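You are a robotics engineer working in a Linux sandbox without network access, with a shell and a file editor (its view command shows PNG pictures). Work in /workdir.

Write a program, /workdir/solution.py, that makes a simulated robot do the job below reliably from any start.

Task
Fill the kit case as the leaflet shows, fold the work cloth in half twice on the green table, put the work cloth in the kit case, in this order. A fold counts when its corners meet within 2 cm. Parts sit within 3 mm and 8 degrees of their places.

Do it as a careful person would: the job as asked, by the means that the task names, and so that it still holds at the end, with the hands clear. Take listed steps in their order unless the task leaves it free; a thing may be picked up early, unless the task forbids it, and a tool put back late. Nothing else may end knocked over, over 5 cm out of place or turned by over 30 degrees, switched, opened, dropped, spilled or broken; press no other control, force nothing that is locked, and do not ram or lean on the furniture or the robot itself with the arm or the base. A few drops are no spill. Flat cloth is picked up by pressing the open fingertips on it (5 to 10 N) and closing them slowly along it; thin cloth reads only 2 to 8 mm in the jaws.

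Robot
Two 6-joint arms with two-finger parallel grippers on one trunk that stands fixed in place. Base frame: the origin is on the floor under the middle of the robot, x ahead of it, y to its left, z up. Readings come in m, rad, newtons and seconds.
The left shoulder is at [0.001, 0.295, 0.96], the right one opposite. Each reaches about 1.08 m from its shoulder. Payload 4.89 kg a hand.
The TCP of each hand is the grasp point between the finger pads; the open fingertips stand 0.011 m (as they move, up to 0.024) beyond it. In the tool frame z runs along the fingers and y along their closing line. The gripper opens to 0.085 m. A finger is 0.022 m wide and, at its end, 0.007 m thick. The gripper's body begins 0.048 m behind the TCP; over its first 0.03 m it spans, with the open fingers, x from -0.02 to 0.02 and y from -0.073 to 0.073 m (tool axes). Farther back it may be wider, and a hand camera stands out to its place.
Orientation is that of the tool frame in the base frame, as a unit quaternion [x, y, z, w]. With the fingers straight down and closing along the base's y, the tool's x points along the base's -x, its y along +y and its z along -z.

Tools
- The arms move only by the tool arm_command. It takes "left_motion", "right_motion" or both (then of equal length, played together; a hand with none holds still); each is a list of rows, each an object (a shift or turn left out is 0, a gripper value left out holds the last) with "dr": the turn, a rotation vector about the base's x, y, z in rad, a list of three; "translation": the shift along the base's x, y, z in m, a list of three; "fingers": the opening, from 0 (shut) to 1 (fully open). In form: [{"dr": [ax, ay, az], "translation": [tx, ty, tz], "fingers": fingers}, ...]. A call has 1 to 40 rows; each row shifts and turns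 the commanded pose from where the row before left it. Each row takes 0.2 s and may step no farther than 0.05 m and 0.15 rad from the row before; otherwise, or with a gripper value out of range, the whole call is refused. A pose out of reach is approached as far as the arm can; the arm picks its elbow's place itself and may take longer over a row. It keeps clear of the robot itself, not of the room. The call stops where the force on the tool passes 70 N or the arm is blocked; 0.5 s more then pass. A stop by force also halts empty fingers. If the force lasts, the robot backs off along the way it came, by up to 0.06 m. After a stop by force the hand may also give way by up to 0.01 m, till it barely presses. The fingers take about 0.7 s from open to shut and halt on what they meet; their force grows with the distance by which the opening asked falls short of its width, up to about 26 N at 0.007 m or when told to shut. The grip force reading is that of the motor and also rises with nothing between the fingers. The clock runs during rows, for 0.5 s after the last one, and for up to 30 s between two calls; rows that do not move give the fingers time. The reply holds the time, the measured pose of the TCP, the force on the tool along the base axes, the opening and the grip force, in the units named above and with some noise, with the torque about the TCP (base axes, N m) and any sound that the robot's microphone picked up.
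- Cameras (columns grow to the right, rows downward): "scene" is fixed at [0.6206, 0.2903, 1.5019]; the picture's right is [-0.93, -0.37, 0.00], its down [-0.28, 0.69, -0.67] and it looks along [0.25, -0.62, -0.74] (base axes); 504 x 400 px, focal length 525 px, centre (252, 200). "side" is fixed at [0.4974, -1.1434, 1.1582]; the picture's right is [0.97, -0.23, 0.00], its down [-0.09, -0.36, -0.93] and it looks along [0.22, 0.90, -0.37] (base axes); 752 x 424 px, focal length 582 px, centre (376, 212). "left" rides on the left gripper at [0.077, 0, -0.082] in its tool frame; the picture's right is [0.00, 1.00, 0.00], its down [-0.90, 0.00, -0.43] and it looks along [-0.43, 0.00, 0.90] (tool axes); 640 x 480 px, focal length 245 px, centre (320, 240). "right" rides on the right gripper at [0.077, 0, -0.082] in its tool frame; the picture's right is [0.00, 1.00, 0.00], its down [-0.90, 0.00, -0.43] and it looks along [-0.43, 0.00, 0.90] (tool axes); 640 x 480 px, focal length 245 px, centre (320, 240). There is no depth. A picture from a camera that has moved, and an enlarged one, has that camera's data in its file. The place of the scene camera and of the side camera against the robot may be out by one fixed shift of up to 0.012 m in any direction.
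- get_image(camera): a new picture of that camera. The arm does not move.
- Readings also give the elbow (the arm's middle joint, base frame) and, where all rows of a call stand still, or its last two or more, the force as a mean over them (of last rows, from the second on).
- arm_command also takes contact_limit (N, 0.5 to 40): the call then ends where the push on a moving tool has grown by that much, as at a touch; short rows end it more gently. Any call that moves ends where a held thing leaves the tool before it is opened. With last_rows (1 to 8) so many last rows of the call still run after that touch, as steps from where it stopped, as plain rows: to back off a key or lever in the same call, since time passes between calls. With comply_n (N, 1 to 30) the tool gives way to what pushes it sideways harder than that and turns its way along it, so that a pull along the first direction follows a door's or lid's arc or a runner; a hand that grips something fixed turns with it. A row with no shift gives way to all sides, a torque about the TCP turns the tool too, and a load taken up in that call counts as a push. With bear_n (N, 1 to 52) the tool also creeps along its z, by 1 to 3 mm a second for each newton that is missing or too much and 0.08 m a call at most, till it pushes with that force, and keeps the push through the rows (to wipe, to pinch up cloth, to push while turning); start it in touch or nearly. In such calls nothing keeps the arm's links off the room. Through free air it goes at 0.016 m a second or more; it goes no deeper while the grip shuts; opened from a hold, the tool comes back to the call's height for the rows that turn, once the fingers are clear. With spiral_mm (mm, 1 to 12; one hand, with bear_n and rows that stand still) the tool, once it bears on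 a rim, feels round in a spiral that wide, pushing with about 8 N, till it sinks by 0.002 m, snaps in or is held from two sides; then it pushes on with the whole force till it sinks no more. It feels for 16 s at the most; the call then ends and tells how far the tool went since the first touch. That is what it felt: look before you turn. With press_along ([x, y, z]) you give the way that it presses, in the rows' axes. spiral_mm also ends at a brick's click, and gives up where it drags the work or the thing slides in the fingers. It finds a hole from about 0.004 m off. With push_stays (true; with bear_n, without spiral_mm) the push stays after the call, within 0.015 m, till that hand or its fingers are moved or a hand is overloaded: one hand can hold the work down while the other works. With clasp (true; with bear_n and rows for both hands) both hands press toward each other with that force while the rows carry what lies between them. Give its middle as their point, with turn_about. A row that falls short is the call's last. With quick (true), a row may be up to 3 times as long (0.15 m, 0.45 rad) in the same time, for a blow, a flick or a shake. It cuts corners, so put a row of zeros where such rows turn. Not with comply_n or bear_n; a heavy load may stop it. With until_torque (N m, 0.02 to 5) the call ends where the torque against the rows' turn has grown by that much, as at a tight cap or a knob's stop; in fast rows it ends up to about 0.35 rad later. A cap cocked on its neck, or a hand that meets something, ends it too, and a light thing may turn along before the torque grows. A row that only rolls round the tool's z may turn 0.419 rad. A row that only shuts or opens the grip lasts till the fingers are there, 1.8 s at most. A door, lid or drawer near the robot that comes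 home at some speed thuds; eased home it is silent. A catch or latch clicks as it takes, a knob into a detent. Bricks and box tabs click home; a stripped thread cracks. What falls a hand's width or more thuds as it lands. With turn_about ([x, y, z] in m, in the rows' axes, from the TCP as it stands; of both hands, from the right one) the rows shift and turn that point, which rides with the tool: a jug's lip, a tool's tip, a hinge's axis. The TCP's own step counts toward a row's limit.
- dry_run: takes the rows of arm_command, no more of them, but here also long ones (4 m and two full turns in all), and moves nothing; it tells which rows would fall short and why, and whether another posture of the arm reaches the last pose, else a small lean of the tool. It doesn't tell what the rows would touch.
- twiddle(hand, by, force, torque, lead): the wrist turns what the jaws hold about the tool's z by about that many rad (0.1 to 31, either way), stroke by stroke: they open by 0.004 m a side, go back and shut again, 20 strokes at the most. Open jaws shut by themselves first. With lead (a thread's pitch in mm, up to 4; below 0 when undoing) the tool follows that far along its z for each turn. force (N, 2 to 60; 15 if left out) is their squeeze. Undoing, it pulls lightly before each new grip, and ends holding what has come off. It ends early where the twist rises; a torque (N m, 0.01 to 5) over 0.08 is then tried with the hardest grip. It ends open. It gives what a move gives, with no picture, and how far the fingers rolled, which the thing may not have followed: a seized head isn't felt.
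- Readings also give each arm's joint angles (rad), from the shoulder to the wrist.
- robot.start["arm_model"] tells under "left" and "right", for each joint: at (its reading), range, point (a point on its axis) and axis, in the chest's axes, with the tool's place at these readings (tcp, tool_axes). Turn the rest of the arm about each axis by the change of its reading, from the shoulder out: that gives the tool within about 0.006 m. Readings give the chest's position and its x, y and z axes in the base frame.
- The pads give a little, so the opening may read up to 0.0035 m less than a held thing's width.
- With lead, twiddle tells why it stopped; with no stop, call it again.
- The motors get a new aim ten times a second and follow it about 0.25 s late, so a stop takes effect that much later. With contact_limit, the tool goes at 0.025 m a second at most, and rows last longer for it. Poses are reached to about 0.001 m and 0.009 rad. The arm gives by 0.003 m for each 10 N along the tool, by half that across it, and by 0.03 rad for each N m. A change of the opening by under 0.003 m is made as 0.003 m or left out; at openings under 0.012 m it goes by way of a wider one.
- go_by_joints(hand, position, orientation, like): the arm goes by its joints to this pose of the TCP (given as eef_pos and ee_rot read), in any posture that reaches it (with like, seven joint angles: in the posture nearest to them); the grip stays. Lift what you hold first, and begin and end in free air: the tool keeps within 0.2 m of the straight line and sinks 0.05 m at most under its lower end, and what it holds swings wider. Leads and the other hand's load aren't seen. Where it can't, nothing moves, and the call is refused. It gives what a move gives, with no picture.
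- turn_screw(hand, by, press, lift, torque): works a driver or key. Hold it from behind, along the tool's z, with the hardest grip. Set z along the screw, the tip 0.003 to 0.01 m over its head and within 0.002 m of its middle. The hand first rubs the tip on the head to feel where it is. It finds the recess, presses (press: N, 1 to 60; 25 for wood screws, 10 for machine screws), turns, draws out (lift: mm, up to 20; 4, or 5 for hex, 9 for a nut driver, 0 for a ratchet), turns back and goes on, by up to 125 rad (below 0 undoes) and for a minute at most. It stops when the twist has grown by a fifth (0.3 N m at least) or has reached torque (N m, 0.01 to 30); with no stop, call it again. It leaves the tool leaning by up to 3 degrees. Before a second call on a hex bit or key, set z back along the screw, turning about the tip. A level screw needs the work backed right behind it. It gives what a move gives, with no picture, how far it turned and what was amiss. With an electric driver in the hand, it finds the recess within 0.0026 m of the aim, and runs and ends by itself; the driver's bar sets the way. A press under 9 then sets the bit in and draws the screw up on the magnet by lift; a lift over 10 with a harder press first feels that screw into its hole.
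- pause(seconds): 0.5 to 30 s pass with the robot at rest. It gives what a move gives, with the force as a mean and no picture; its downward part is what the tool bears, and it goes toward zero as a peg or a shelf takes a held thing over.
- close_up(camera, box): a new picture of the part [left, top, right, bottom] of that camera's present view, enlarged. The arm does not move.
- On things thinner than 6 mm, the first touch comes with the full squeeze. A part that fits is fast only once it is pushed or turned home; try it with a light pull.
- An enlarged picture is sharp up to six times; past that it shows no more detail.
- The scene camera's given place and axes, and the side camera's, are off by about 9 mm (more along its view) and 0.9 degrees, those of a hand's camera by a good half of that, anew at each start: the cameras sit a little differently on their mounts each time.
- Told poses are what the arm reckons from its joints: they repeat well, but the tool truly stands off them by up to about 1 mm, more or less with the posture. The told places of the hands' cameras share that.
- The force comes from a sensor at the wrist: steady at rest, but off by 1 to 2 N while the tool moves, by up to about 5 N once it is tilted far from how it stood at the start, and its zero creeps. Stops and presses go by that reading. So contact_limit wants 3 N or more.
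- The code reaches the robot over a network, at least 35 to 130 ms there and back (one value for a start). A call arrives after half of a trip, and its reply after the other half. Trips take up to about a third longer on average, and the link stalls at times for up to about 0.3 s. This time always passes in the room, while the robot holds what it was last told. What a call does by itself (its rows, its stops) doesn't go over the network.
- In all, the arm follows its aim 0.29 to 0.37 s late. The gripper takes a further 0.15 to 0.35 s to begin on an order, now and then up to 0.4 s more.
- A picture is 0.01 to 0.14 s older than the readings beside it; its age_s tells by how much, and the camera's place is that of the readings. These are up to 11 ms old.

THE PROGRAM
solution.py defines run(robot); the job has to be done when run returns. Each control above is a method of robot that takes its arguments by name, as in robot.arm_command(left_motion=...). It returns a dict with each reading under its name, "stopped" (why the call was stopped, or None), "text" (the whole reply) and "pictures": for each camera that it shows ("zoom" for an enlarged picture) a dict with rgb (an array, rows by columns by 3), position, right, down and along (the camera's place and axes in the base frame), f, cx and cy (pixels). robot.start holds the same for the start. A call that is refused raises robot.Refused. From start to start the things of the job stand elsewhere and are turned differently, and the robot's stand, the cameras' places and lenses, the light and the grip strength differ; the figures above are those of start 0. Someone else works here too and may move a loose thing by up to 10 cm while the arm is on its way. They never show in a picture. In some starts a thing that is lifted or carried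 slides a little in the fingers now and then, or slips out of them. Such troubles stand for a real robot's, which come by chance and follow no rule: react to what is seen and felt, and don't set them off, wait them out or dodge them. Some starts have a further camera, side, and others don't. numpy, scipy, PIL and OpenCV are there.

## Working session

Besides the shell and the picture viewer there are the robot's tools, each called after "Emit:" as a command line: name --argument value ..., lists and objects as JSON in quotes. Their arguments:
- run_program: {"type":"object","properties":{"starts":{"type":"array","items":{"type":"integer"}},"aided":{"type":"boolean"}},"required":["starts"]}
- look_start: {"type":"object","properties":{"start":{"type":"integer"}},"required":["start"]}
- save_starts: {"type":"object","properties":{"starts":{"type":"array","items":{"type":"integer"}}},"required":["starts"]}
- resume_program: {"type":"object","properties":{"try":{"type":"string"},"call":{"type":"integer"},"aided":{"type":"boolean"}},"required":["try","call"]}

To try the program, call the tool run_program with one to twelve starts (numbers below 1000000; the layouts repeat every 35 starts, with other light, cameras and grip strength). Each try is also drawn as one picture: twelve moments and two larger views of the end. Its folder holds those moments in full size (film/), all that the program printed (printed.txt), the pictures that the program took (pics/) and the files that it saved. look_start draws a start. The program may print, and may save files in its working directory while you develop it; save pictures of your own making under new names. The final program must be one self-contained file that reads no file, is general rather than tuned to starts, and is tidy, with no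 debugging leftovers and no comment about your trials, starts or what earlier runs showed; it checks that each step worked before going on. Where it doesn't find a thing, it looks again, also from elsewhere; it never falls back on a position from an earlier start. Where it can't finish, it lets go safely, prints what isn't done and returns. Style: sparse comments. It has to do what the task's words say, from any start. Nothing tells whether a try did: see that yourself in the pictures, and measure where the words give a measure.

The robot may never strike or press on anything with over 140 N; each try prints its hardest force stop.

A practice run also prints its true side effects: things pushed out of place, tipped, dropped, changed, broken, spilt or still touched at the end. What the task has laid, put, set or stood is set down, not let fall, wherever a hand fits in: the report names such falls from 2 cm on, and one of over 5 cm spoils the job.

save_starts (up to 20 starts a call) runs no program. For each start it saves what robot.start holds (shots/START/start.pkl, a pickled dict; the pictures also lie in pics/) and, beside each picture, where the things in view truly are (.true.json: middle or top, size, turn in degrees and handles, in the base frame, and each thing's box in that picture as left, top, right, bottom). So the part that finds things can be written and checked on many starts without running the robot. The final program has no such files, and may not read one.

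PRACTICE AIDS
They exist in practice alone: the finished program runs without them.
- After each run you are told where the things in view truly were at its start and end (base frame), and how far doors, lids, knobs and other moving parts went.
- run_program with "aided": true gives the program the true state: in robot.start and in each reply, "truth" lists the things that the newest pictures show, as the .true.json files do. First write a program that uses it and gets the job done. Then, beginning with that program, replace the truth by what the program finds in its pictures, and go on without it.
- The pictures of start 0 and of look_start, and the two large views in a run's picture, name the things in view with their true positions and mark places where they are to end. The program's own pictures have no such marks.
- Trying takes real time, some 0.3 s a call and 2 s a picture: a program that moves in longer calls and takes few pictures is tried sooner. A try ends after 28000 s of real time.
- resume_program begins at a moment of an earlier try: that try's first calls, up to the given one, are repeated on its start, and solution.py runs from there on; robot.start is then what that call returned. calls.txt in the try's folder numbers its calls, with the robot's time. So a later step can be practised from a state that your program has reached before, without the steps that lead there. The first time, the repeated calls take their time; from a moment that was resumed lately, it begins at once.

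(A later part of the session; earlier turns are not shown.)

```bash
cd /workdir; cat src/f_fold.py
```

```text
def hand_gap(p, width, obstacles):
    """Least distance to the points from the gripper's thin linkage, its core and the box on its back."""
    x, y, z = attitude(p).inv().apply(obstacles - p[:3]).T
    finger = width / 2 + 0.013
    links = np.interp(-z, [0.04, 0.046, 0.1, 0.125], [finger, finger + 0.017, 0.069, 0.038])
    core = [np.interp(-z, [0.04, 0.06, 0.12, 0.125], half) for half in ([0.011, 0.02, 0.02, 0.038], [finger, finger, 0.03, 0.038])]
    solids = ([abs(x) - 0.0135, abs(y) - links, z], [abs(x) - core[0], abs(y) - core[1], z],
              [abs(x + 0.042) - 0.012, abs(y) - 0.02, abs(z + 0.127) - 0.021])
    return min(np.max(gaps, axis=0).min() for gaps in solids)


class Stance:
    """The hands' poses for the first fold; far is where the cloth's ends are to land, in the cloth's frame."""

    SPOTS = {"left": 0.102, "right": -0.102}
    LIFT = [(-0.01, 0.14, 35), (0, 0.13, 40)]
    LAY = [(-0.01, 0.105, 40), (-0.06, 0.08, 45), (-0.11, 0.045, 50), (-0.14, 0.022, 50)]
    LEAVE = [(-0.17, 0.04, 45), (-0.18, 0.10, 30), (-0.17, 0.15, 20)]

    def __init__(self, frame, lean, more, far):
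        self.frame, self.lean, self.more, self.far = frame, lean, more, far

    def hands(self, x, z, roll):
        """Both hands on a line across the cloth, each with its lower fingertip corner over its spot."""
        leans = self.lean + self.more * np.clip((z - 0.03) / 0.07, 0, 1), 0.0
        return {hand: pose(self.frame.world((self.far + x, spot - 0.011 * np.cos(t) * np.sign(t))),
                           TABLE + z + 0.011 * np.sin(t), self.frame.yaw + np.pi / 2, -roll * DEG, -t)
                for (hand, spot), t in zip(self.SPOTS.items(), leans)}

    def path(self, points):
        return {hand: [self.hands(*p)[hand] for p in points] for hand in self.SPOTS}


class Folder:
    """Folds the cloth with both hands and draws it into the bay."""

    PINCH, SCOOP = 0.03, 0.06
    ARC = [(-0.95, 0.035, 47), (-0.7, 0.062, 25), (-0.2, 0.072, -5), (0.35, 0.058, -35), (0.75, 0.035, -45), (1, 0.018, -45)]
    DRAPE = [(0.085, 0.125), (0.078, 0.1), (0.052, 0.075), (0.022, 0.045), (0, 0.022)]

    def __init__(self, cell):
        self.cell = cell
        self.cloth, self.edges = None, None

    def run(self):
        self.survey()
        self.first_fold()
        self.second_fold()
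        self.stow()

    def survey(self):
        cell = self.cell
        for aside, height in ((-0.2, 0.42), (-0.3, 0.44), (-0.1, 0.4)):
            view = cell.overlook(cell.case.world((-0.02, aside)), 0.6, height)
            self.edges = table_edges(view, cell.case)
            if self.edges is not None and cell.check_case(view):
                self.cloth = find_cloth(view, cell.case.world((0, -0.3)), 0.4, 0.0, self.edges, TABLE + 0.002)
                if self.cloth:
                    return
        raise Trouble("the cloth was not found")

    def see(self, z=TABLE + 0.002):
        """The cloth as it shows from above, in a frame turned about as it is thought to be."""
        xy = self.cloth.xy
        for half, height in ((0.27, 0.36), (0.4, 0.42), (0.55, 0.44)):
            view = self.cell.overlook(np.maximum(xy, self.edges + 0.1), half, height)
            seen = find_cloth(view, xy, half, self.cloth.yaw, self.edges, z)
            if seen:
                xy = seen.xy
                if np.all(seen.world(seen.outline[~seen.sure]).__sub__(self.edges).min(axis=1) < 0.006):
                    return seen
        if seen:
            return seen
        raise Trouble("the cloth was lost from sight")

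    def side(self, near, far):
        """The y of the case's right side where it comes closest, between these x."""
        rim = self.cell.case.world(rectangle(Case.HALF / 0.995, 60)[0])
        return rim[(rim[:, 0] > near - 0.03) & (rim[:, 0] < max(far, rim[:, 0].min()) + 0.03), 1].min()

    def shove(self, way, spot=(0, 0)):
        """Presses the open fingers on that spot of the cloth and slides it through the given frames."""
        cell, frames = self.cell, [self.cloth, *way]
        twist = np.pi / 2 * np.round((frames[0].yaw + frames[-1].yaw) / np.pi)
        tilts = [cell.reaching(f.world(spot), (TABLE, TABLE + 0.06), f.yaw - twist) for f in frames]
        if None in tilts:
            raise Trouble("the cloth is out of reach")
        z = TABLE + 0.011 * np.sin(max(tilts)) - tip_rise(JAW)
        path = [pose(f.world(spot), z, f.yaw - twist, 0, max(tilts)) for f in frames]
        cell.travel(raised(path[0], 0.025), jaws=JAW)
        self.touch(right=path[0])
        rows = cell.plan({"right": [raised(p, cell.at()[2] - p[2]) for p in path[1:]]}, 0.015, 0.08)["right"]
        cell.play({"right": [{"translation": [0, 0, 0]}] * 2 + rows}, bear_n=4, press_along=[0, 0, -1])
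        cell.move(raised(cell.at(), 0.06))
        self.cloth.xy, self.cloth.yaw = way[-1].xy, way[-1].yaw

    def touch(self, **hand):
        (name, goal), = hand.items()
        if not self.cell.move(**{name: raised(goal, -0.012)}, contact_limit=3.5):
            raise Trouble("the table was not felt under the cloth")

    def bring(self, goal, spot=(0, 0)):
        """Slides the cloth until it is seen to lie in this frame."""
        for _ in range(4):
            if np.abs(goal.local(self.cloth.xy)).max() < 0.005 and abs(self.cloth.yaw - goal.yaw) < 2.5 * DEG:
                return
            self.shove([goal], spot)
            if not self.cloth.follow(self.see()):
                self.lay_out()
        raise Trouble("the cloth could not be slid into place")

    def lay_out(self):
        """Brings the cloth wholly on the table and takes its outline."""
        for _ in range(4):
            self.cloth = self.see()
            if self.cloth.whole:
                return
            side = self.side(self.edges[0], self.edges[0] + 0.3)
            self.shove([Frame((self.edges[0] + 0.2, (side + self.edges[1]) / 2), self.cloth.yaw - wrap(self.cloth.yaw, np.pi / 2))])
        raise Trouble("the cloth could not be laid out")

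    def stance(self):
        """Where to fold: the left hand has to reach over the case, for which the cloth may hang over the edge."""
        case, options = self.cell.case, []
        rim = case.world(rectangle(Case.HALF, 60)[0])
        obstacles = np.vstack([level(rim, RIM)] + [part.body() for part in self.cell.parts])
        for hang, yaw, gap in product(np.arange(0, 0.101, 0.02), (0.0, np.clip(case.yaw, -0.15, 0.15)), (0.012, 0.022, 0.035, 0.05)):
            frame = Frame((self.edges[0] + 0.135 - hang, case.xy[1] - 0.2), yaw)
            beside = frame.local(rim)
            frame.xy = frame.world((0, beside[beside[:, 0] < 0.16, 1].min() - gap - 0.13))
            far = max(0.055, self.edges[0] + 0.14 - frame.xy[0])
            over = self.edges[1] + 0.02 - frame.world((0, Stance.SPOTS["right"]))[1]
            for lean, more in product(np.arange(25, 46, 5) * DEG, (0, 10 * DEG)):
                stance = Stance(frame, lean, more, far)
                poses = [stance.hands(*p)["left"] for p in ((-far, 0, 0), *Stance.LIFT, *Stance.LAY[::3])]
                excess = max(stretch("left", p) for p in poses) - 0.803
                room = min(hand_gap(p, self.PINCH, obstacles) for p in (poses[0], poses[-1]))
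                flaws = sum(max(0, v) for v in (excess, 0.008 - room, over))
                options.append((hang / 0.08 + (lean + more / 2) / (20 * DEG) - 4 * gap + 200 * flaws, stance))
        return min(options, key=lambda o: o[0])[1]

    def first_fold(self):
        """Both hands pinch the midline, lift it until the halves hang together and lay it towards the robot."""
        cell = self.cell
        self.lay_out()
        stance = self.stance()
        goal, far, lean = stance.frame, stance.far, stance.lean
        self.bring(goal, (max(-0.025, self.edges[0] + 0.035 - min(goal.xy[0], self.cloth.xy[0])), 0))
        cloth = self.cloth
        across = cloth.corners[2:].sum(axis=0) - cloth.corners[:2].sum(axis=0)
        stance.frame = Frame(cloth.xy, cloth.yaw - np.arctan2(*across))
        down = stance.hands(-far, 0, 0)
        cell.move(left=[pose((0.45, 0.0), 1.0, 0, 0, -lean / 2), down["left"] + [-0.05, 0.05, 0.2, -0.5, 0, 0]],
                  right=[down["right"] + [0, -0.05, 0.17, -0.7, 0, 0], down["right"] + [0, -0.03, 0.12, 0, 0, 0]],
                  jaws=self.PINCH)
        cell.move(**stance.path([(-far, 0.08, 0), (-far, 0.012, 0)]))
        for hand in down:
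            self.touch(**{hand: raised(down[hand], -tip_rise(self.PINCH))})
        self.pinch(("left", "right"), self.PINCH, 7)
        cell.move(**stance.path([(-far, 0.06, 10), *Stance.LIFT]), step=0.02)
        cell.move(**stance.path(Stance.LAY), step=0.012)
        self.release(("left", "right"), -1, 4)
        cell.move(**stance.path(Stance.LEAVE), step=0.015)
        cell.move(left=[pose((0.5, -0.1), 1.0, 1.0, 0, -lean / 2), Cell.PARK],
                  right=[pose(cell.at()[:2], 0.92, 0.9), pose(cell.at()[:2] + [0.05, 0], 0.98)], jaws=JAW)
        cloth.xy, cloth.yaw = cloth.world((far - 0.09, 0)), cloth.yaw + np.pi / 2

    def pinch(self, hands, opening, force):
        widths = [opening] * 2 + list(np.linspace(opening, 0, 9)) + [0] * 4
        self.cell.grip(widths, hands, bear_n=force, press_along=[0, 0, -1])

    def release(self, hands, upper, steps):
        """Opens the leaning fingers while the lower one stays where it is."""
        shift = attitude(self.cell.at()).apply([0, 0.003 * upper, 0]).tolist()
        rows = [{"fingers": 0.1 * (k + 1), "translation": shift} for k in range(steps)] + [{"fingers": 0.1 * steps}] * 2
        self.cell.play({hand: rows for hand in hands})

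    def scoop(self, x):
        """Takes what juts over the table's side by its faces, the lower finger coming up from below."""
        cell = self.cell

        def lower(out, z, roll, width=self.SCOOP):
            p = pose((x, self.edges[1] - out), TABLE + z, 0, roll * DEG)
            p[:3] += attitude(p).apply([0, width / 2, tip_rise(width)])
            return p

        cell.travel(lower(0.055, 0.03, 42), jaws=self.SCOOP)
        cell.move([lower(0.05, -0.03, 47), lower(0.012, -0.028, 50), lower(0.006, 0.004, 50)], step=0.01)
        widths = np.linspace(self.SCOOP, 0.004, 9)[1:]
        rows = cell.plan({"right": [lower(0.006, 0.004, 50, w) for w in widths]})["right"]
        cell.play({"right": [{**row, "fingers": w / JAW} for row, w in zip(rows, widths)] + [{"fingers": 0}] * 3})

    def withdraw(self, side):
        p, way = self.cell.at(), side * heading(self.cell.at()[3] + np.pi / 2)
        self.cell.move([p + [*way * 0.03, 0.016, 0, 0, 0], p + [*way * 0.042, 0.06, 0, side * 20 * DEG, 0]], step=0.012)

    def second_fold(self):
        """The right hand takes the strip's end at the table's side and carries it over to the other end."""
        cell = self.cell
        self.lay_out()
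        self.bring(Frame((self.edges[0] + 0.24, self.edges[1] + self.cloth.size[0] / 2 - 0.028), np.pi / 2))
        cloth = self.cloth
        self.scoop(cloth.world((cloth.corners[0] + cloth.corners[3]) / 2)[0])
        start = cloth.local(cell.at())
        middle, radius = (cloth.corners[0, 0] + cloth.corners[1, 0]) / 2, cloth.corners[1, 0] - cloth.corners[0, 0]
        radius = middle - start[0] - 0.002
        cell.move([pose(cloth.world((middle + radius * x, start[1])), TABLE + z, cloth.yaw - np.pi / 2, roll * DEG)
                   for x, z, roll in self.ARC], step=0.012)
        self.release(("right",), -1, 3)
        self.withdraw(1)
        cloth.xy = cloth.world((0.065, 0))

    def stow(self):
        """Takes the packet by its four open corners, and drapes it into the bay."""
        cell = self.cell
        self.lay_out()
        self.bring(Frame((self.edges[0] + 0.2, self.edges[1] + self.cloth.size[0] / 2 - 0.032), -np.pi / 2))
        cloth = self.cloth
        spot = cloth.world((cloth.size[0] / 2, -0.015))
        self.scoop(spot[0])
        p = cell.at()
        cell.move([p + [0, 0.005, 0.035, 0, -5 * DEG, 0], p + [0, 0.04, 0.1, 0, -25 * DEG, 0], p + [0, 0.08, 0.165, 0, -30 * DEG, 0]], step=0.015)
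        way = [pose(cell.case.world(Case.BAY + [-0.015, y - 0.032]), FLOOR + z, cell.case.yaw, 45 * DEG) for y, z in self.DRAPE]
        cell.move(raised(way[0], 0.04), step=0.02)
        cell.move(way, step=0.012)
        self.release(("right",), 1, 3)
        self.withdraw(-1)
        cell.overlook(cell.case.world(Case.BAY), 0.2, 0.3)
```

```bash
cd /workdir; cat src/c_things.py src/d_cell.py
```

```text
def circle(radius, count=36):
    angles = np.linspace(0, 2 * np.pi, count, endpoint=False)
    out = heading(angles).T
    return radius * out, out @ turn(np.pi / 2).T


def rectangle(half, count=10):
    """Points along the four sides, anticlockwise and clear of the corners, with their tangents."""
    side = np.c_[np.ones(count), np.linspace(-0.85, 0.85, count)]
    turns = [turn(k * np.pi / 2).T for k in range(4)]
    return np.vstack([side @ t for t in turns]) * half, np.repeat([t[1] for t in turns], count, axis=0)


class Part:
    """A part of the kit: its shape, the coloured ring or disc near its top, its pocket and where it is."""

    def __init__(self, name, size, bevel, colour, mark, pocket):
        self.name, self.colour, self.mark = name, np.array(colour), np.array(mark) / 1000
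        self.half, self.height = np.array(size[:2]) / 2000, size[2] / 1000
        self.round = size[0] == size[1]
        self.pocket, self.hole = np.array(pocket) / 1000, self.half + (0.0006 if self.round else 0.0012)
        rim = circle(1)[0] if self.round else np.array([[1, 1], [1, -1], [-1, 1], [-1, -1]])
        b = bevel / 1000
        self.solid = np.vstack([level(rim * (self.half - inset), z)
                                for inset, z in ((b, 0), (0, b), (0, self.height - b), (b, self.height))])
        self.pos, self.rot = None, Rotation.identity()
        self.seated = False

    def upright(self):
        return self.rot.apply(UP)[2] > 0.9

    def body(self):
        return self.pos + self.rot.apply(self.solid)

    def middle(self):
        return self.pos + self.rot.apply(UP * self.height / 2)

    def pocket_rim(self):
        points, tangents = circle(self.hole[0]) if self.round else rectangle(self.hole)
        return points + self.pocket, tangents

    def in_pocket(self, xy):
        d = np.abs(xy - self.pocket)
        return self.hole[0] - np.hypot(*d.T) if self.round else (self.hole - d).min(axis=-1)


def kit():
    """The parts in the leaflet's order, with their pockets in the case's frame (mm)."""
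    return [
        Part("mint spool", (28.8, 28.8, 44), 0.5, (-0.145, -0.005, 0.055, 0.04), (9, 13.4, 37.6), (-62, -26)),
        Part("rose spool", (28.8, 28.8, 44), 0.5, (0.36, 0.17, 0.14, 0.06), (9, 13.4, 37.6), (-62, 26)),
        Part("blue bead tube", (21.8, 21.8, 56), 0.6, (-0.52, 0.63, 0.28, 0.15), (0, 10.5, 56), (-62, -72)),
        Part("amber bead tube", (21.8, 21.8, 56), 0.6, (0.5, -1.0, 0.22, 0.1), (0, 10.5, 56), (-62, 72)),
        Part("wax block", (23.6, 39.6, 32), 1.5, (0.18, -0.82, 0.22, 0.06), (0, 11.5, 32), (-123, -67)),
        Part("clasp tin", (42, 42, 30), 1.3, (0.0, 0.02, 0.06, 0.05), (0, 20.7, 29.5), (-123, 68)),
        Part("glue stick", (15.6, 15.6, 62), 1.0, (1.08, -0.13, 0.28, 0.12), (0, 7, 62), (-123, -18)),
        Part("needle case", (15.8, 15.8, 52), 2.0, (0.52, -0.27, 0.13, 0.06), (0, 7.5, 51), (-123, 18)),
    ]


class Frame:
    """A place and a turn on the table."""

    def __init__(self, xy, yaw):
        self.xy, self.yaw = np.array(xy), yaw

    def world(self, local):
        return np.asarray(local) @ turn(self.yaw).T + self.xy

    def local(self, xy):
        return (np.asarray(xy)[..., :2] - self.xy) @ turn(self.yaw)


class Case(Frame):
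    """The kit case; its x runs from the foam to the cloth bay."""

    HALF = np.array([0.16, 0.10])
    FOAM_MIDDLE, FOAM_HALF = np.array([-0.0935, 0.0]), np.array([0.062, 0.0957])
    BAY, BAY_HALF = np.array([0.064, 0.0]), np.array([0.089, 0.095])

    def borders(self, view, parts, wood_only):
        """The visible borders of the wood in the case's frame, with the wood on their left."""
        inner, along = rectangle(self.FOAM_HALF, 16)
        outer = rectangle(self.HALF - 0.0007, 16)[0]
        within = np.sum((self.local(view.eye) - outer) * (along @ turn(np.pi / 2).T), axis=1) > 0
        points = [level(inner + self.FOAM_MIDDLE, np.where(along[:, 1] > 0.5, FOAM, RIM)),
                  level(outer, np.where(within, RIM, TABLE + 0.002))]
        tangents = [-along, along]
        for part in parts:
            rim, along = part.pocket_rim()
            for z, other in ((FOAM, FLOOR), (FLOOR, FOAM)) * (not part.seated):
                depth = part.in_pocket(self.local(view.locate(view.project(level(self.world(rim), z)), other)))
                seen = (depth > 0) | (depth < -0.0022) & (z == FOAM and not wood_only)
                points.append(level(rim[seen], z))
                tangents.append(along[seen])
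        return np.vstack(points), np.vstack(tangents)

    def measure(self, view, parts, reach):
        rough = reach > 0.0015
        points, tangents = self.borders(view, parts, rough)
        layer = (view.rgb[..., 0] - 0.7 * view.rgb[..., 2]) / 100 if rough else np.log(view.rgb + 20)
        pixels = max(2.0, reach * view.scale(level(self.world(self.FOAM_MIDDLE), FOAM)))
        found, normal, strength = view.edges(layer, level(self.world(points[:, :2]), points[:, 2]),
                                             level(tangents @ turn(self.yaw).T, 0), pixels)
        good = (strength > 0.02) & view.clear(found, view.cover([p.body() for p in parts if p.pos is not None], 0.0015))
        return points[good], found[good], normal[good]

    def misfit(self, view, points, found, normal):
        wall = np.any(np.abs(points[:, :2] - self.FOAM_MIDDLE) > self.FOAM_HALF - 0.001, axis=1)
        off = view.project(level(self.world(points[:, :2]), points[:, 2])) - found
        return np.sum(off * normal, axis=1) * np.where(wall, 0.4, 1)

    def refine(self, view, parts, reaches=(0.005, 0.002, 0.0012, 0.0008)):
        """Fits the case to one view; returns the number of edge points that agree."""
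        scale = view.scale(level(self.world(self.FOAM_MIDDLE), FOAM))
        for reach in reaches:
            edges, start = self.measure(view, parts, reach), np.array([*self.xy, self.yaw])
            if len(edges[0]) < 12:
                return 0
            fit = least_squares(lambda q: np.r_[Case(q[:2], q[2]).misfit(view, *edges), (q - start) * [100, 100, 30]],
                                start, loss="cauchy", f_scale=max(0.4, reach * scale / 5), x_scale=1e-3)
            self.xy, self.yaw = fit.x[:2], fit.x[2]
        return int(np.sum(np.abs(fit.fun[:-3]) < max(0.8, 0.0004 * scale)))


def find_case(view, near, span):
    """Matches the pattern of dark foam and wood over places and turns."""
    cell, size = 0.002, 181
    count = int(2 * span / cell) + size
    corner = np.asarray(near) - count // 2 * cell
    flat, seen = view.plan(corner, (count, count), cell, FOAM)
    foam = likeness(flat, FOAM_COLOUR) * (flat[..., 1] < 110) * (flat[..., 1] > 35)
    layer = ((foam - likeness(flat, WOOD_COLOUR)) * seen).astype(np.float32)
    grid = (np.moveaxis(np.indices((size, size)), 0, -1) - size // 2) * cell
    best = (0.0, None)
    for yaw in np.arange(-45, 46, 2.5) * DEG:
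        local = grid @ turn(yaw)
        pattern = np.all(np.abs(local) < Case.HALF, axis=-1) * np.where(local[..., 0] > 0, -0.3, -1.0)
        pattern[np.all(np.abs(local - Case.FOAM_MIDDLE) < Case.FOAM_HALF, axis=-1)] = 1
        score = cv2.matchTemplate(layer, (pattern / np.abs(pattern).sum()).astype(np.float32), cv2.TM_CCORR)
        if score.max() > best[0]:
            peak = np.array(np.unravel_index(score.argmax(), score.shape))
            best = (score.max(), Case(corner + (peak + size // 2) * cell, yaw))
    return best[1] if best[0] > 0.2 else None


def fit_mount(views, case, parts):
    """Finds the camera's error on its bracket from views of the empty pockets, and with it the case."""
    cases = [find_case(view, case.xy, 0.04) for view in views]
    if not all(c and c.refine(view, parts, (0.008, 0.004)) > 15 for c, view in zip(cases, views)):
        return None

    def misfit(q):
        for view in views:
            view.remount(q[:6])
        return np.concatenate([Case(q[6:8], q[8]).misfit(v, *e) for v, e in zip(views, edges)] + [15 * q[:6]])

    q = np.r_[np.zeros(6), case.xy, case.yaw]
    for reach in (0.004, 0.002, 0.0008):
        edges = [c.measure(view, parts, reach) for c, view in zip(cases, views)]
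        q = least_squares(misfit, q, loss="cauchy", f_scale=400 * reach, x_scale=1e-3).x
        errors = np.abs(misfit(q))
        cases = [Case(q[6:8], q[8])] * len(views)
    return (q[:6], cases[0]) if np.median(errors) < 0.4 and len(errors) > 400 else None


def contour(view, part, pos, rot):
    """The part's outline in this view, and the ring of a spool's thread, in the part's own frame."""
    points, tangents = view.silhouette(pos + rot.apply(part.solid))
    points, tangents = rot.inv().apply(points - pos), rot.inv().apply(tangents)
    if part.mark[0] > 0 and unit(view.eye - pos) @ rot.apply(UP) > 0.6:
        ring, along = circle(part.mark[1], 28)
        points, tangents = np.vstack([points, level(ring, part.mark[2])]), np.vstack([tangents, level(along, 0)])
    return points, tangents


def fit_part(view, part, pos, rot, moves, reaches=(0.002, 0.001, 0.0006)):
    """Fits the outline by the given moves (shift, turn about the middle); returns the share that agrees too."""
    logs, scale, hub = np.log(view.rgb + 20), view.scale(pos), UP * part.height / 2

    def moved(q):
        new = Rotation.from_rotvec(q @ moves[:, 3:]) * rot
        return pos + q @ moves[:, :3] + rot.apply(hub) - new.apply(hub), new

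    for reach in reaches:
        points, tangents = contour(view, part, pos, rot)
        found, normal, strength = view.edges(logs, pos + rot.apply(points), rot.apply(tangents), max(2, reach * scale))
        good = strength > 0.012

        def misfit(q):
            p, r = moved(q)
            return np.r_[np.sum((view.project(p + r.apply(points)) - found) * normal, axis=1)[good], q]

        fit = least_squares(misfit, np.zeros(len(moves)), loss="cauchy", f_scale=max(0.4, reach * scale / 4),
                            x_scale=1e-3)
        pos, rot = moved(fit.x)
    return pos, rot, np.sum(np.abs(fit.fun[:good.sum()]) < max(0.7, 0.0003 * scale)) / len(points)


def grain(rgb, blur):
    """Direction of the edges as (cos, sin) of the doubled angle, near unit length wherever there is one."""
    logs = cv2.GaussianBlur(np.log(rgb + 20), (0, 0), blur)
    gx, gy = (cv2.Sobel(logs, cv2.CV_32F, *order) * blur / 8 for order in ((1, 0), (0, 1)))
    xx, yy, xy = (gx * gx).sum(axis=2), (gy * gy).sum(axis=2), (gx * gy).sum(axis=2)
    return np.dstack([xx - yy, 2 * xy]) / (xx + yy + 0.02 ** 2)[..., None]


def support(view, field, points, tangents):
    """How well the picture's edges run along each of several contours."""
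    at = view.project(points)
    along = view.project(points + 1e-4 * tangents) - at
    double = 2 * np.arctan2(along[..., 1], along[..., 0])
    seen = view.sample(at, field)
    return -np.mean((seen[..., 0] * np.cos(double) + seen[..., 1] * np.sin(double)) * view.clear(at), axis=-1)


def mark_share(view, part, pos, rot):
    """How much the part's top looks as it should; the grey tin is known by the lettering on its lid."""
    radii = np.linspace(part.mark[0] + 0.001, part.mark[1] - 0.0015, 8)
    pixels = view.project(pos + level([circle(r, 32)[0] for r in radii], part.mark[2]) @ rot.as_matrix().T)
    rgb = view.sample(pixels)
    share = np.mean(likeness(rgb, part.colour) * view.inside(pixels) * (rgb.max(axis=-1) > 35))
    if part.colour[0] == 0:
        ink, paper = np.percentile(rgb[:3, :, 1], [8, 85])
        share *= np.clip((1 - ink / (paper + 1) - 0.1) / 0.15, 0, 1) * (np.percentile(rgb[5:, :, 1], 10) > 0.4 * paper)
    return float(share)


def ground(view, part, pos):
    """Height of what the part rests on, told by the colour beside its foot."""
    ring = circle(part.half.max() + 0.002)[0]
    ring = ring[ring @ unit((view.eye - pos)[:2]) > 0]
    rgb = view.sample(view.project(pos + level(ring, 0))[None])[0]
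    shares = {TRAY: likeness(rgb, TRAY_COLOUR), TABLE: likeness(rgb, TABLE_GREEN),
              FLOOR: likeness(rgb, WOOD_COLOUR), TABLE + 0.002: likeness(rgb, CLOTH_COLOUR)}
    return max(shares, key=lambda z: shares[z].mean())


def find_round(view, part, near, span):
    """Looks for a round part standing within span of near; returns score, place and turn."""
    cell, (inner, outer, height) = 0.001, part.mark
    count, corner = int(2 * span / cell) + 51, np.asarray(near[:2]) - span - 25 * cell
    flat, seen = view.plan(corner, (count, count), cell, TRAY + height)
    down, across = (np.indices((51, 51)) - 25) * cell
    radius, double = np.hypot(down, across), 2 * np.arctan2(down, across)
    disc, ring = (radius >= inner) & (radius < outer - 0.0005), np.abs(radius - outer) < 0.0008
    field = grain(flat, 0.9) * seen[..., None]
    edge = sum(cv2.filter2D(field[..., i], -1, ring * f(double) / ring.sum()) for i, f in enumerate((np.cos, np.sin)))
    score = cv2.filter2D(likeness(flat, part.colour) * seen, -1, disc / disc.sum()) * (0.1 + np.maximum(edge, 0))
    score = np.pad(score[25:-25, 25:-25], 25)
    peaks = np.argwhere((score == ndimage.maximum_filter(score, 15)) & (score > max(0.04, 0.4 * score.max())))
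    best, rot = (0.0, None, None), about_z(yaw_of(part.rot))
    shifts = level(np.mgrid[-5:6, -5:6].reshape(2, -1).T * 0.001, 0)
    for peak in sorted(peaks, key=lambda p: -score[tuple(p)])[:4]:
        pos = level(corner + peak * cell, TRAY)
        field = grain(view.rgb, max(0.8, 0.0006 * view.scale(pos)))
        points, tangents = contour(view, part, pos, rot)
        pos = pos + shifts[support(view, field, pos + rot.apply(points) + shifts[:, None], rot.apply(tangents)).argmax()]
        pos = view.locate(view.project(pos + UP * part.height / 2), ground(view, part, pos) + part.height / 2)
        pos, _, share = fit_part(view, part, pos - UP * part.height / 2, rot, SLIDE[:2])
        best = max(best, (share * mark_share(view, part, pos, rot), pos, rot), key=lambda t: t[0])
    return best


def find_block(view, part, near, span):
    """Fits the block's outline to each patch of its colour; returns score, place and turn."""
    yellow = cv2.GaussianBlur(np.maximum(likeness(view.rgb, part.colour), likeness(view.rgb, WAX_GLARE)), (0, 0), 1.5)
    patches, count = ndimage.label(yellow > 0.45)
    ways, best = circle(1, 24)[0], (0.0, None, None)
    for k in np.argsort(-np.bincount(patches.ravel())[1:])[:min(count, 3)]:
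        pixels = np.argwhere(patches == k + 1)[:, ::-1]
        pos = view.locate(pixels.mean(axis=0), TRAY + part.height / 2) - UP * part.height / 2
        if np.abs(pos[:2] - near[:2]).max() > span + 0.01 or len(pixels) < (0.018 * view.scale(pos)) ** 2:
            continue
        z, extent = ground(view, part, pos), (pixels @ ways.T).max(axis=0)

        def misfit(q):
            return (view.project(level(q[:2], z) + about_z(q[2]).apply(part.solid)) @ ways.T).max(axis=0) - extent

        q = min((least_squares(misfit, [*pos[:2], yaw], loss="soft_l1", x_scale=[1, 1, 50]) for yaw in (0, 1, 2)),
                key=lambda fit: fit.cost).x
        pos, rot, share = fit_part(view, part, level(q[:2], z), about_z(q[2]), SLIDE, (0.0012, 0.0006))
        filled = yellow[view.cover([pos + rot.apply(part.solid)], 0) > 0].mean()
        best = max(best, (share * filled, pos, rot), key=lambda t: t[0])
    return best


def find_standing(view, part, near, span):
    return (find_round if part.round else find_block)(view, part, near, span)


def table_edges(view, case):
    """The x of the table's near edge and the y of its right edge."""
    cell, corner = 0.002, np.array([0.4, case.xy[1] - 0.7])
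    flat, seen = view.plan(corner, (300, 400), cell, TABLE)
    top = cv2.GaussianBlur(likeness(flat, TABLE_GREEN) + likeness(flat, CLOTH_COLOUR), (0, 0), 1) > 0.5
    top = ndimage.binary_opening(top & seen, iterations=3)
    if top.sum() * cell ** 2 < 0.05:
        return None
    first = [np.percentile(top.argmax(axis=k)[top.any(axis=k)], 25) for k in (0, 1)]
    return corner + np.array(first) * cell + 0.002


class Cloth(Frame):
    """The cloth's outline seen from above; the next fold runs along its y, and the last one lies at +y."""

    CORNERS = np.array([[-1, -1], [1, -1], [1, 1], [-1, 1]])

    def __init__(self, points, sure, yaw):
        angle = cv2.minAreaRect(points.astype(np.float32))[2] * DEG
        ways = self.CORNERS @ turn(yaw + wrap(angle - yaw, np.pi / 2)).T
        corners = points[(points @ ways.T).argmax(axis=0)]
        along = self.CORNERS[:, 0] @ corners
        super().__init__(corners.mean(axis=0), np.arctan2(along[1], along[0]))
        self.outline, self.corners = self.local(points), self.local(corners)
        self.size = (self.CORNERS * self.corners).sum(axis=0) / 2
        self.area = cv2.contourArea(points.astype(np.float32))
        self.sure, self.whole = sure, sure.all()

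    def follow(self, seen):
        """Moves this outline onto what is seen of the cloth now; says whether the two agree."""
        tree, points = cKDTree(self.outline), seen.world(seen.outline[seen.sure][::4])
        starts = [[*self.xy, self.yaw], [*seen.world([(seen.size[0] - self.size[0]) / 2, 0]), seen.yaw]]
        fit = min((least_squares(lambda q: tree.query(Frame(q[:2], q[2]).local(points))[0], start, loss="soft_l1",
                                 f_scale=0.002, x_scale=[1, 1, 8], diff_step=2e-4, max_nfev=40) for start in starts),
                  key=lambda f: f.cost)
        self.xy, self.yaw = fit.x[:2], fit.x[2]
        return np.percentile(fit.fun, 90) < 0.006


def find_cloth(view, near, span, yaw, edges, z):
    cell = 0.001
    count, corner = int(2 * span / cell), np.asarray(near) - span
    flat, seen = view.plan(corner, (count, count), cell, z)
    seen &= np.all(np.moveaxis(np.indices(seen.shape), 0, -1) * cell + corner > edges, axis=-1)
    orange = (cv2.GaussianBlur(likeness(flat, CLOTH_COLOUR), (0, 0), 1) > 0.4) & seen
    orange = cv2.morphologyEx(orange.astype(np.uint8), cv2.MORPH_CLOSE, np.ones((5, 5)))
    rings = cv2.findContours(orange, cv2.RETR_EXTERNAL, cv2.CHAIN_APPROX_NONE)[0]
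    ring = max(rings, key=cv2.contourArea, default=None)
    if ring is None or cv2.contourArea(ring) * cell ** 2 < 0.004:
        return None
    ring = ring[:, 0, ::-1]
    return Cloth(corner + ring * cell, ndimage.binary_erosion(seen, iterations=3)[tuple(ring.T)], yaw)


def finger_solids(width):
    """Pads, links and body of the gripper as convex solids in the tool's frame."""
    gap, tip = width / 2 + 0.001, TIP - tip_rise(width)
    pad = [(0.011, gap, gap + 0.007, tip), (0.011, gap, gap + 0.007, tip - 0.038)]
    link = [(0.011, gap + 0.006, gap + 0.014, tip - 0.01), (0.016, gap + 0.006, gap + 0.022, tip - 0.037)]
    knuckle = [link[1], (0.021, 0.012, 0.06 + gap / 3, -0.05)]
    body = [(0.024, 0, 0.075, -0.046), (0.038, 0, 0.075, -0.07)]
    return [np.array([(sx * x, sy * y, z) for x, *ys, z in solid for y in ys for sx in (-1, 1)])
            for solid in (pad, link, knuckle, body) for sy in (-1, 1)]


class Cell(Arms):
    """The robot with its right hand camera and what it knows of the table."""

    PARK = pose((0.45, 0.3), 1.05)

    def __init__(self, robot):
        super().__init__(robot)
        self.mount, self.gain = np.zeros(6), 1.0
        self.parts, self.case = kit(), None

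    def look(self, point=None, half=0.1):
        """A picture from the resting hand, enlarged to half metres either side of the point."""
        self.rest()
        tcp, rot = self.frame()
        if point is None:
            picture = self.robot.get_image(camera="right")["pictures"]["right"]
        else:
            lens = self.robot.start["pictures"]["right"]
            axes = np.array([lens["right"], lens["down"], lens["along"]])
            axes = (rot * Rotation.from_quat(self.robot.start["right_ee_rot"]).inv()).apply(axes)
            d = axes @ (point - tcp - rot.apply(CAMERA)) - self.mount[:3]
            size = np.array(lens["rgb"].shape[1::-1]) / 2
            box = size * np.clip(half * lens["f"] / max(d[2], 0.05) / size[0], 1 / 6, 1)
            middle = np.clip(size + lens["f"] * d[:2] / max(d[2], 0.05), box, 2 * size - box)
            corners = [int(v) for v in np.r_[middle - box, middle + box]]
            picture = self.robot.close_up(camera="right", box=corners)["pictures"]["zoom"]
        view = View(picture, self.mount, self.gain)
        view.hidden = view.cover([tcp + rot.apply(solid) for solid in finger_solids(self.width())], 0.0005)
        return view

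    def travel(self, goal, height=0.87, **options):
        """Goes up, across at a safe height, and down to the goal."""
        now = self.at()
        height = max(height, min(now[2], goal[2]))
        way = [raised(p, max(0, height - p[2])) for p in (now, goal)]
        way = way[int(now[2] > height - 0.002):] + [goal] * int(goal[2] < height - 0.002)
        return self.move(way, **options)

    def reaching(self, xy, heights, yaw, limit=0.795):
        """The smallest tilt with which the right hand gets to these heights above xy, or None."""
        for tilt in np.arange(0, 31, 3) * DEG:
            if all(stretch("right", pose(xy, z, yaw, 0, tilt)) < limit for z in heights):
                return tilt
        return None

    def survey(self):
        """Finds the case from high up, and calibrates the camera on its pockets."""
        self.move(left=self.PARK, right=pose((0.70, -0.27), 1.05), jaws=JAW)
        for spot in ((0.70, -0.27), (0.72, -0.05), (0.68, -0.45), (0.66, -0.2)):
            self.travel(pose(spot, 1.05))
            self.gain = 1.0
            self.gain = balance(self.look())
            self.case = find_case(self.look(), (0.8, spot[1]), 0.3)
            if self.case and self.calibrate():
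                return
        raise Trouble("the kit case was not found")

    def calibrate(self):
        foam, views = self.case.world(Case.FOAM_MIDDLE), []
        for yaw, z, tilt in ((-70, 0.80, 0), (-20, 0.95, 20), (120, 0.88, -15), (110, 0.80, 0), (40, 0.80, 10)):
            self.move(pose(foam, z, yaw * DEG, 0, tilt * DEG))
            views.append(self.look(level(foam, FOAM), 0.14))
        fitted = fit_mount(views, self.case, self.parts)
        if fitted:
            self.mount, self.case = fitted
        return bool(fitted)

    def check_case(self, view):
        """Finds the case anew in a view that shows most of it."""
        case = find_case(view, self.case.xy, 0.14)
        if not case or case.refine(view, self.parts) < 25:
            return False
        self.case = case
        for part in self.parts:
            if part.seated:
                part.pos, part.rot = level(case.world(part.pocket), FLOOR), about_z(case.yaw)
        return True

    def relocate_case(self):
        for z, aside in ((0.95, 0.0), (1.02, 0.06), (1.02, -0.08), (0.9, 0.0)):
            self.travel(pose(self.case.world((-0.07, aside)), z))
            if self.check_case(self.look(level(self.case.world((-0.04, 0)), FOAM), 0.3)):
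                return
        raise Trouble("the kit case was lost from sight")

    def overlook(self, xy, half, height=0.36):
        """Brings the camera to this height over the table, with xy amid the part of its view that the hand leaves."""
        for tilt in np.arange(0, 41, 4) * DEG:
            goal = pose(xy, TABLE + height, 0, 0, tilt)
            goal[:3] += attitude(goal).apply(UP * TIP - CAMERA) - [height * np.tan(tilt + 10 * DEG), 0, 0]
            if stretch("right", goal) < 0.79:
                break
        self.travel(goal)
        return self.look(level(xy, TABLE), half)
```

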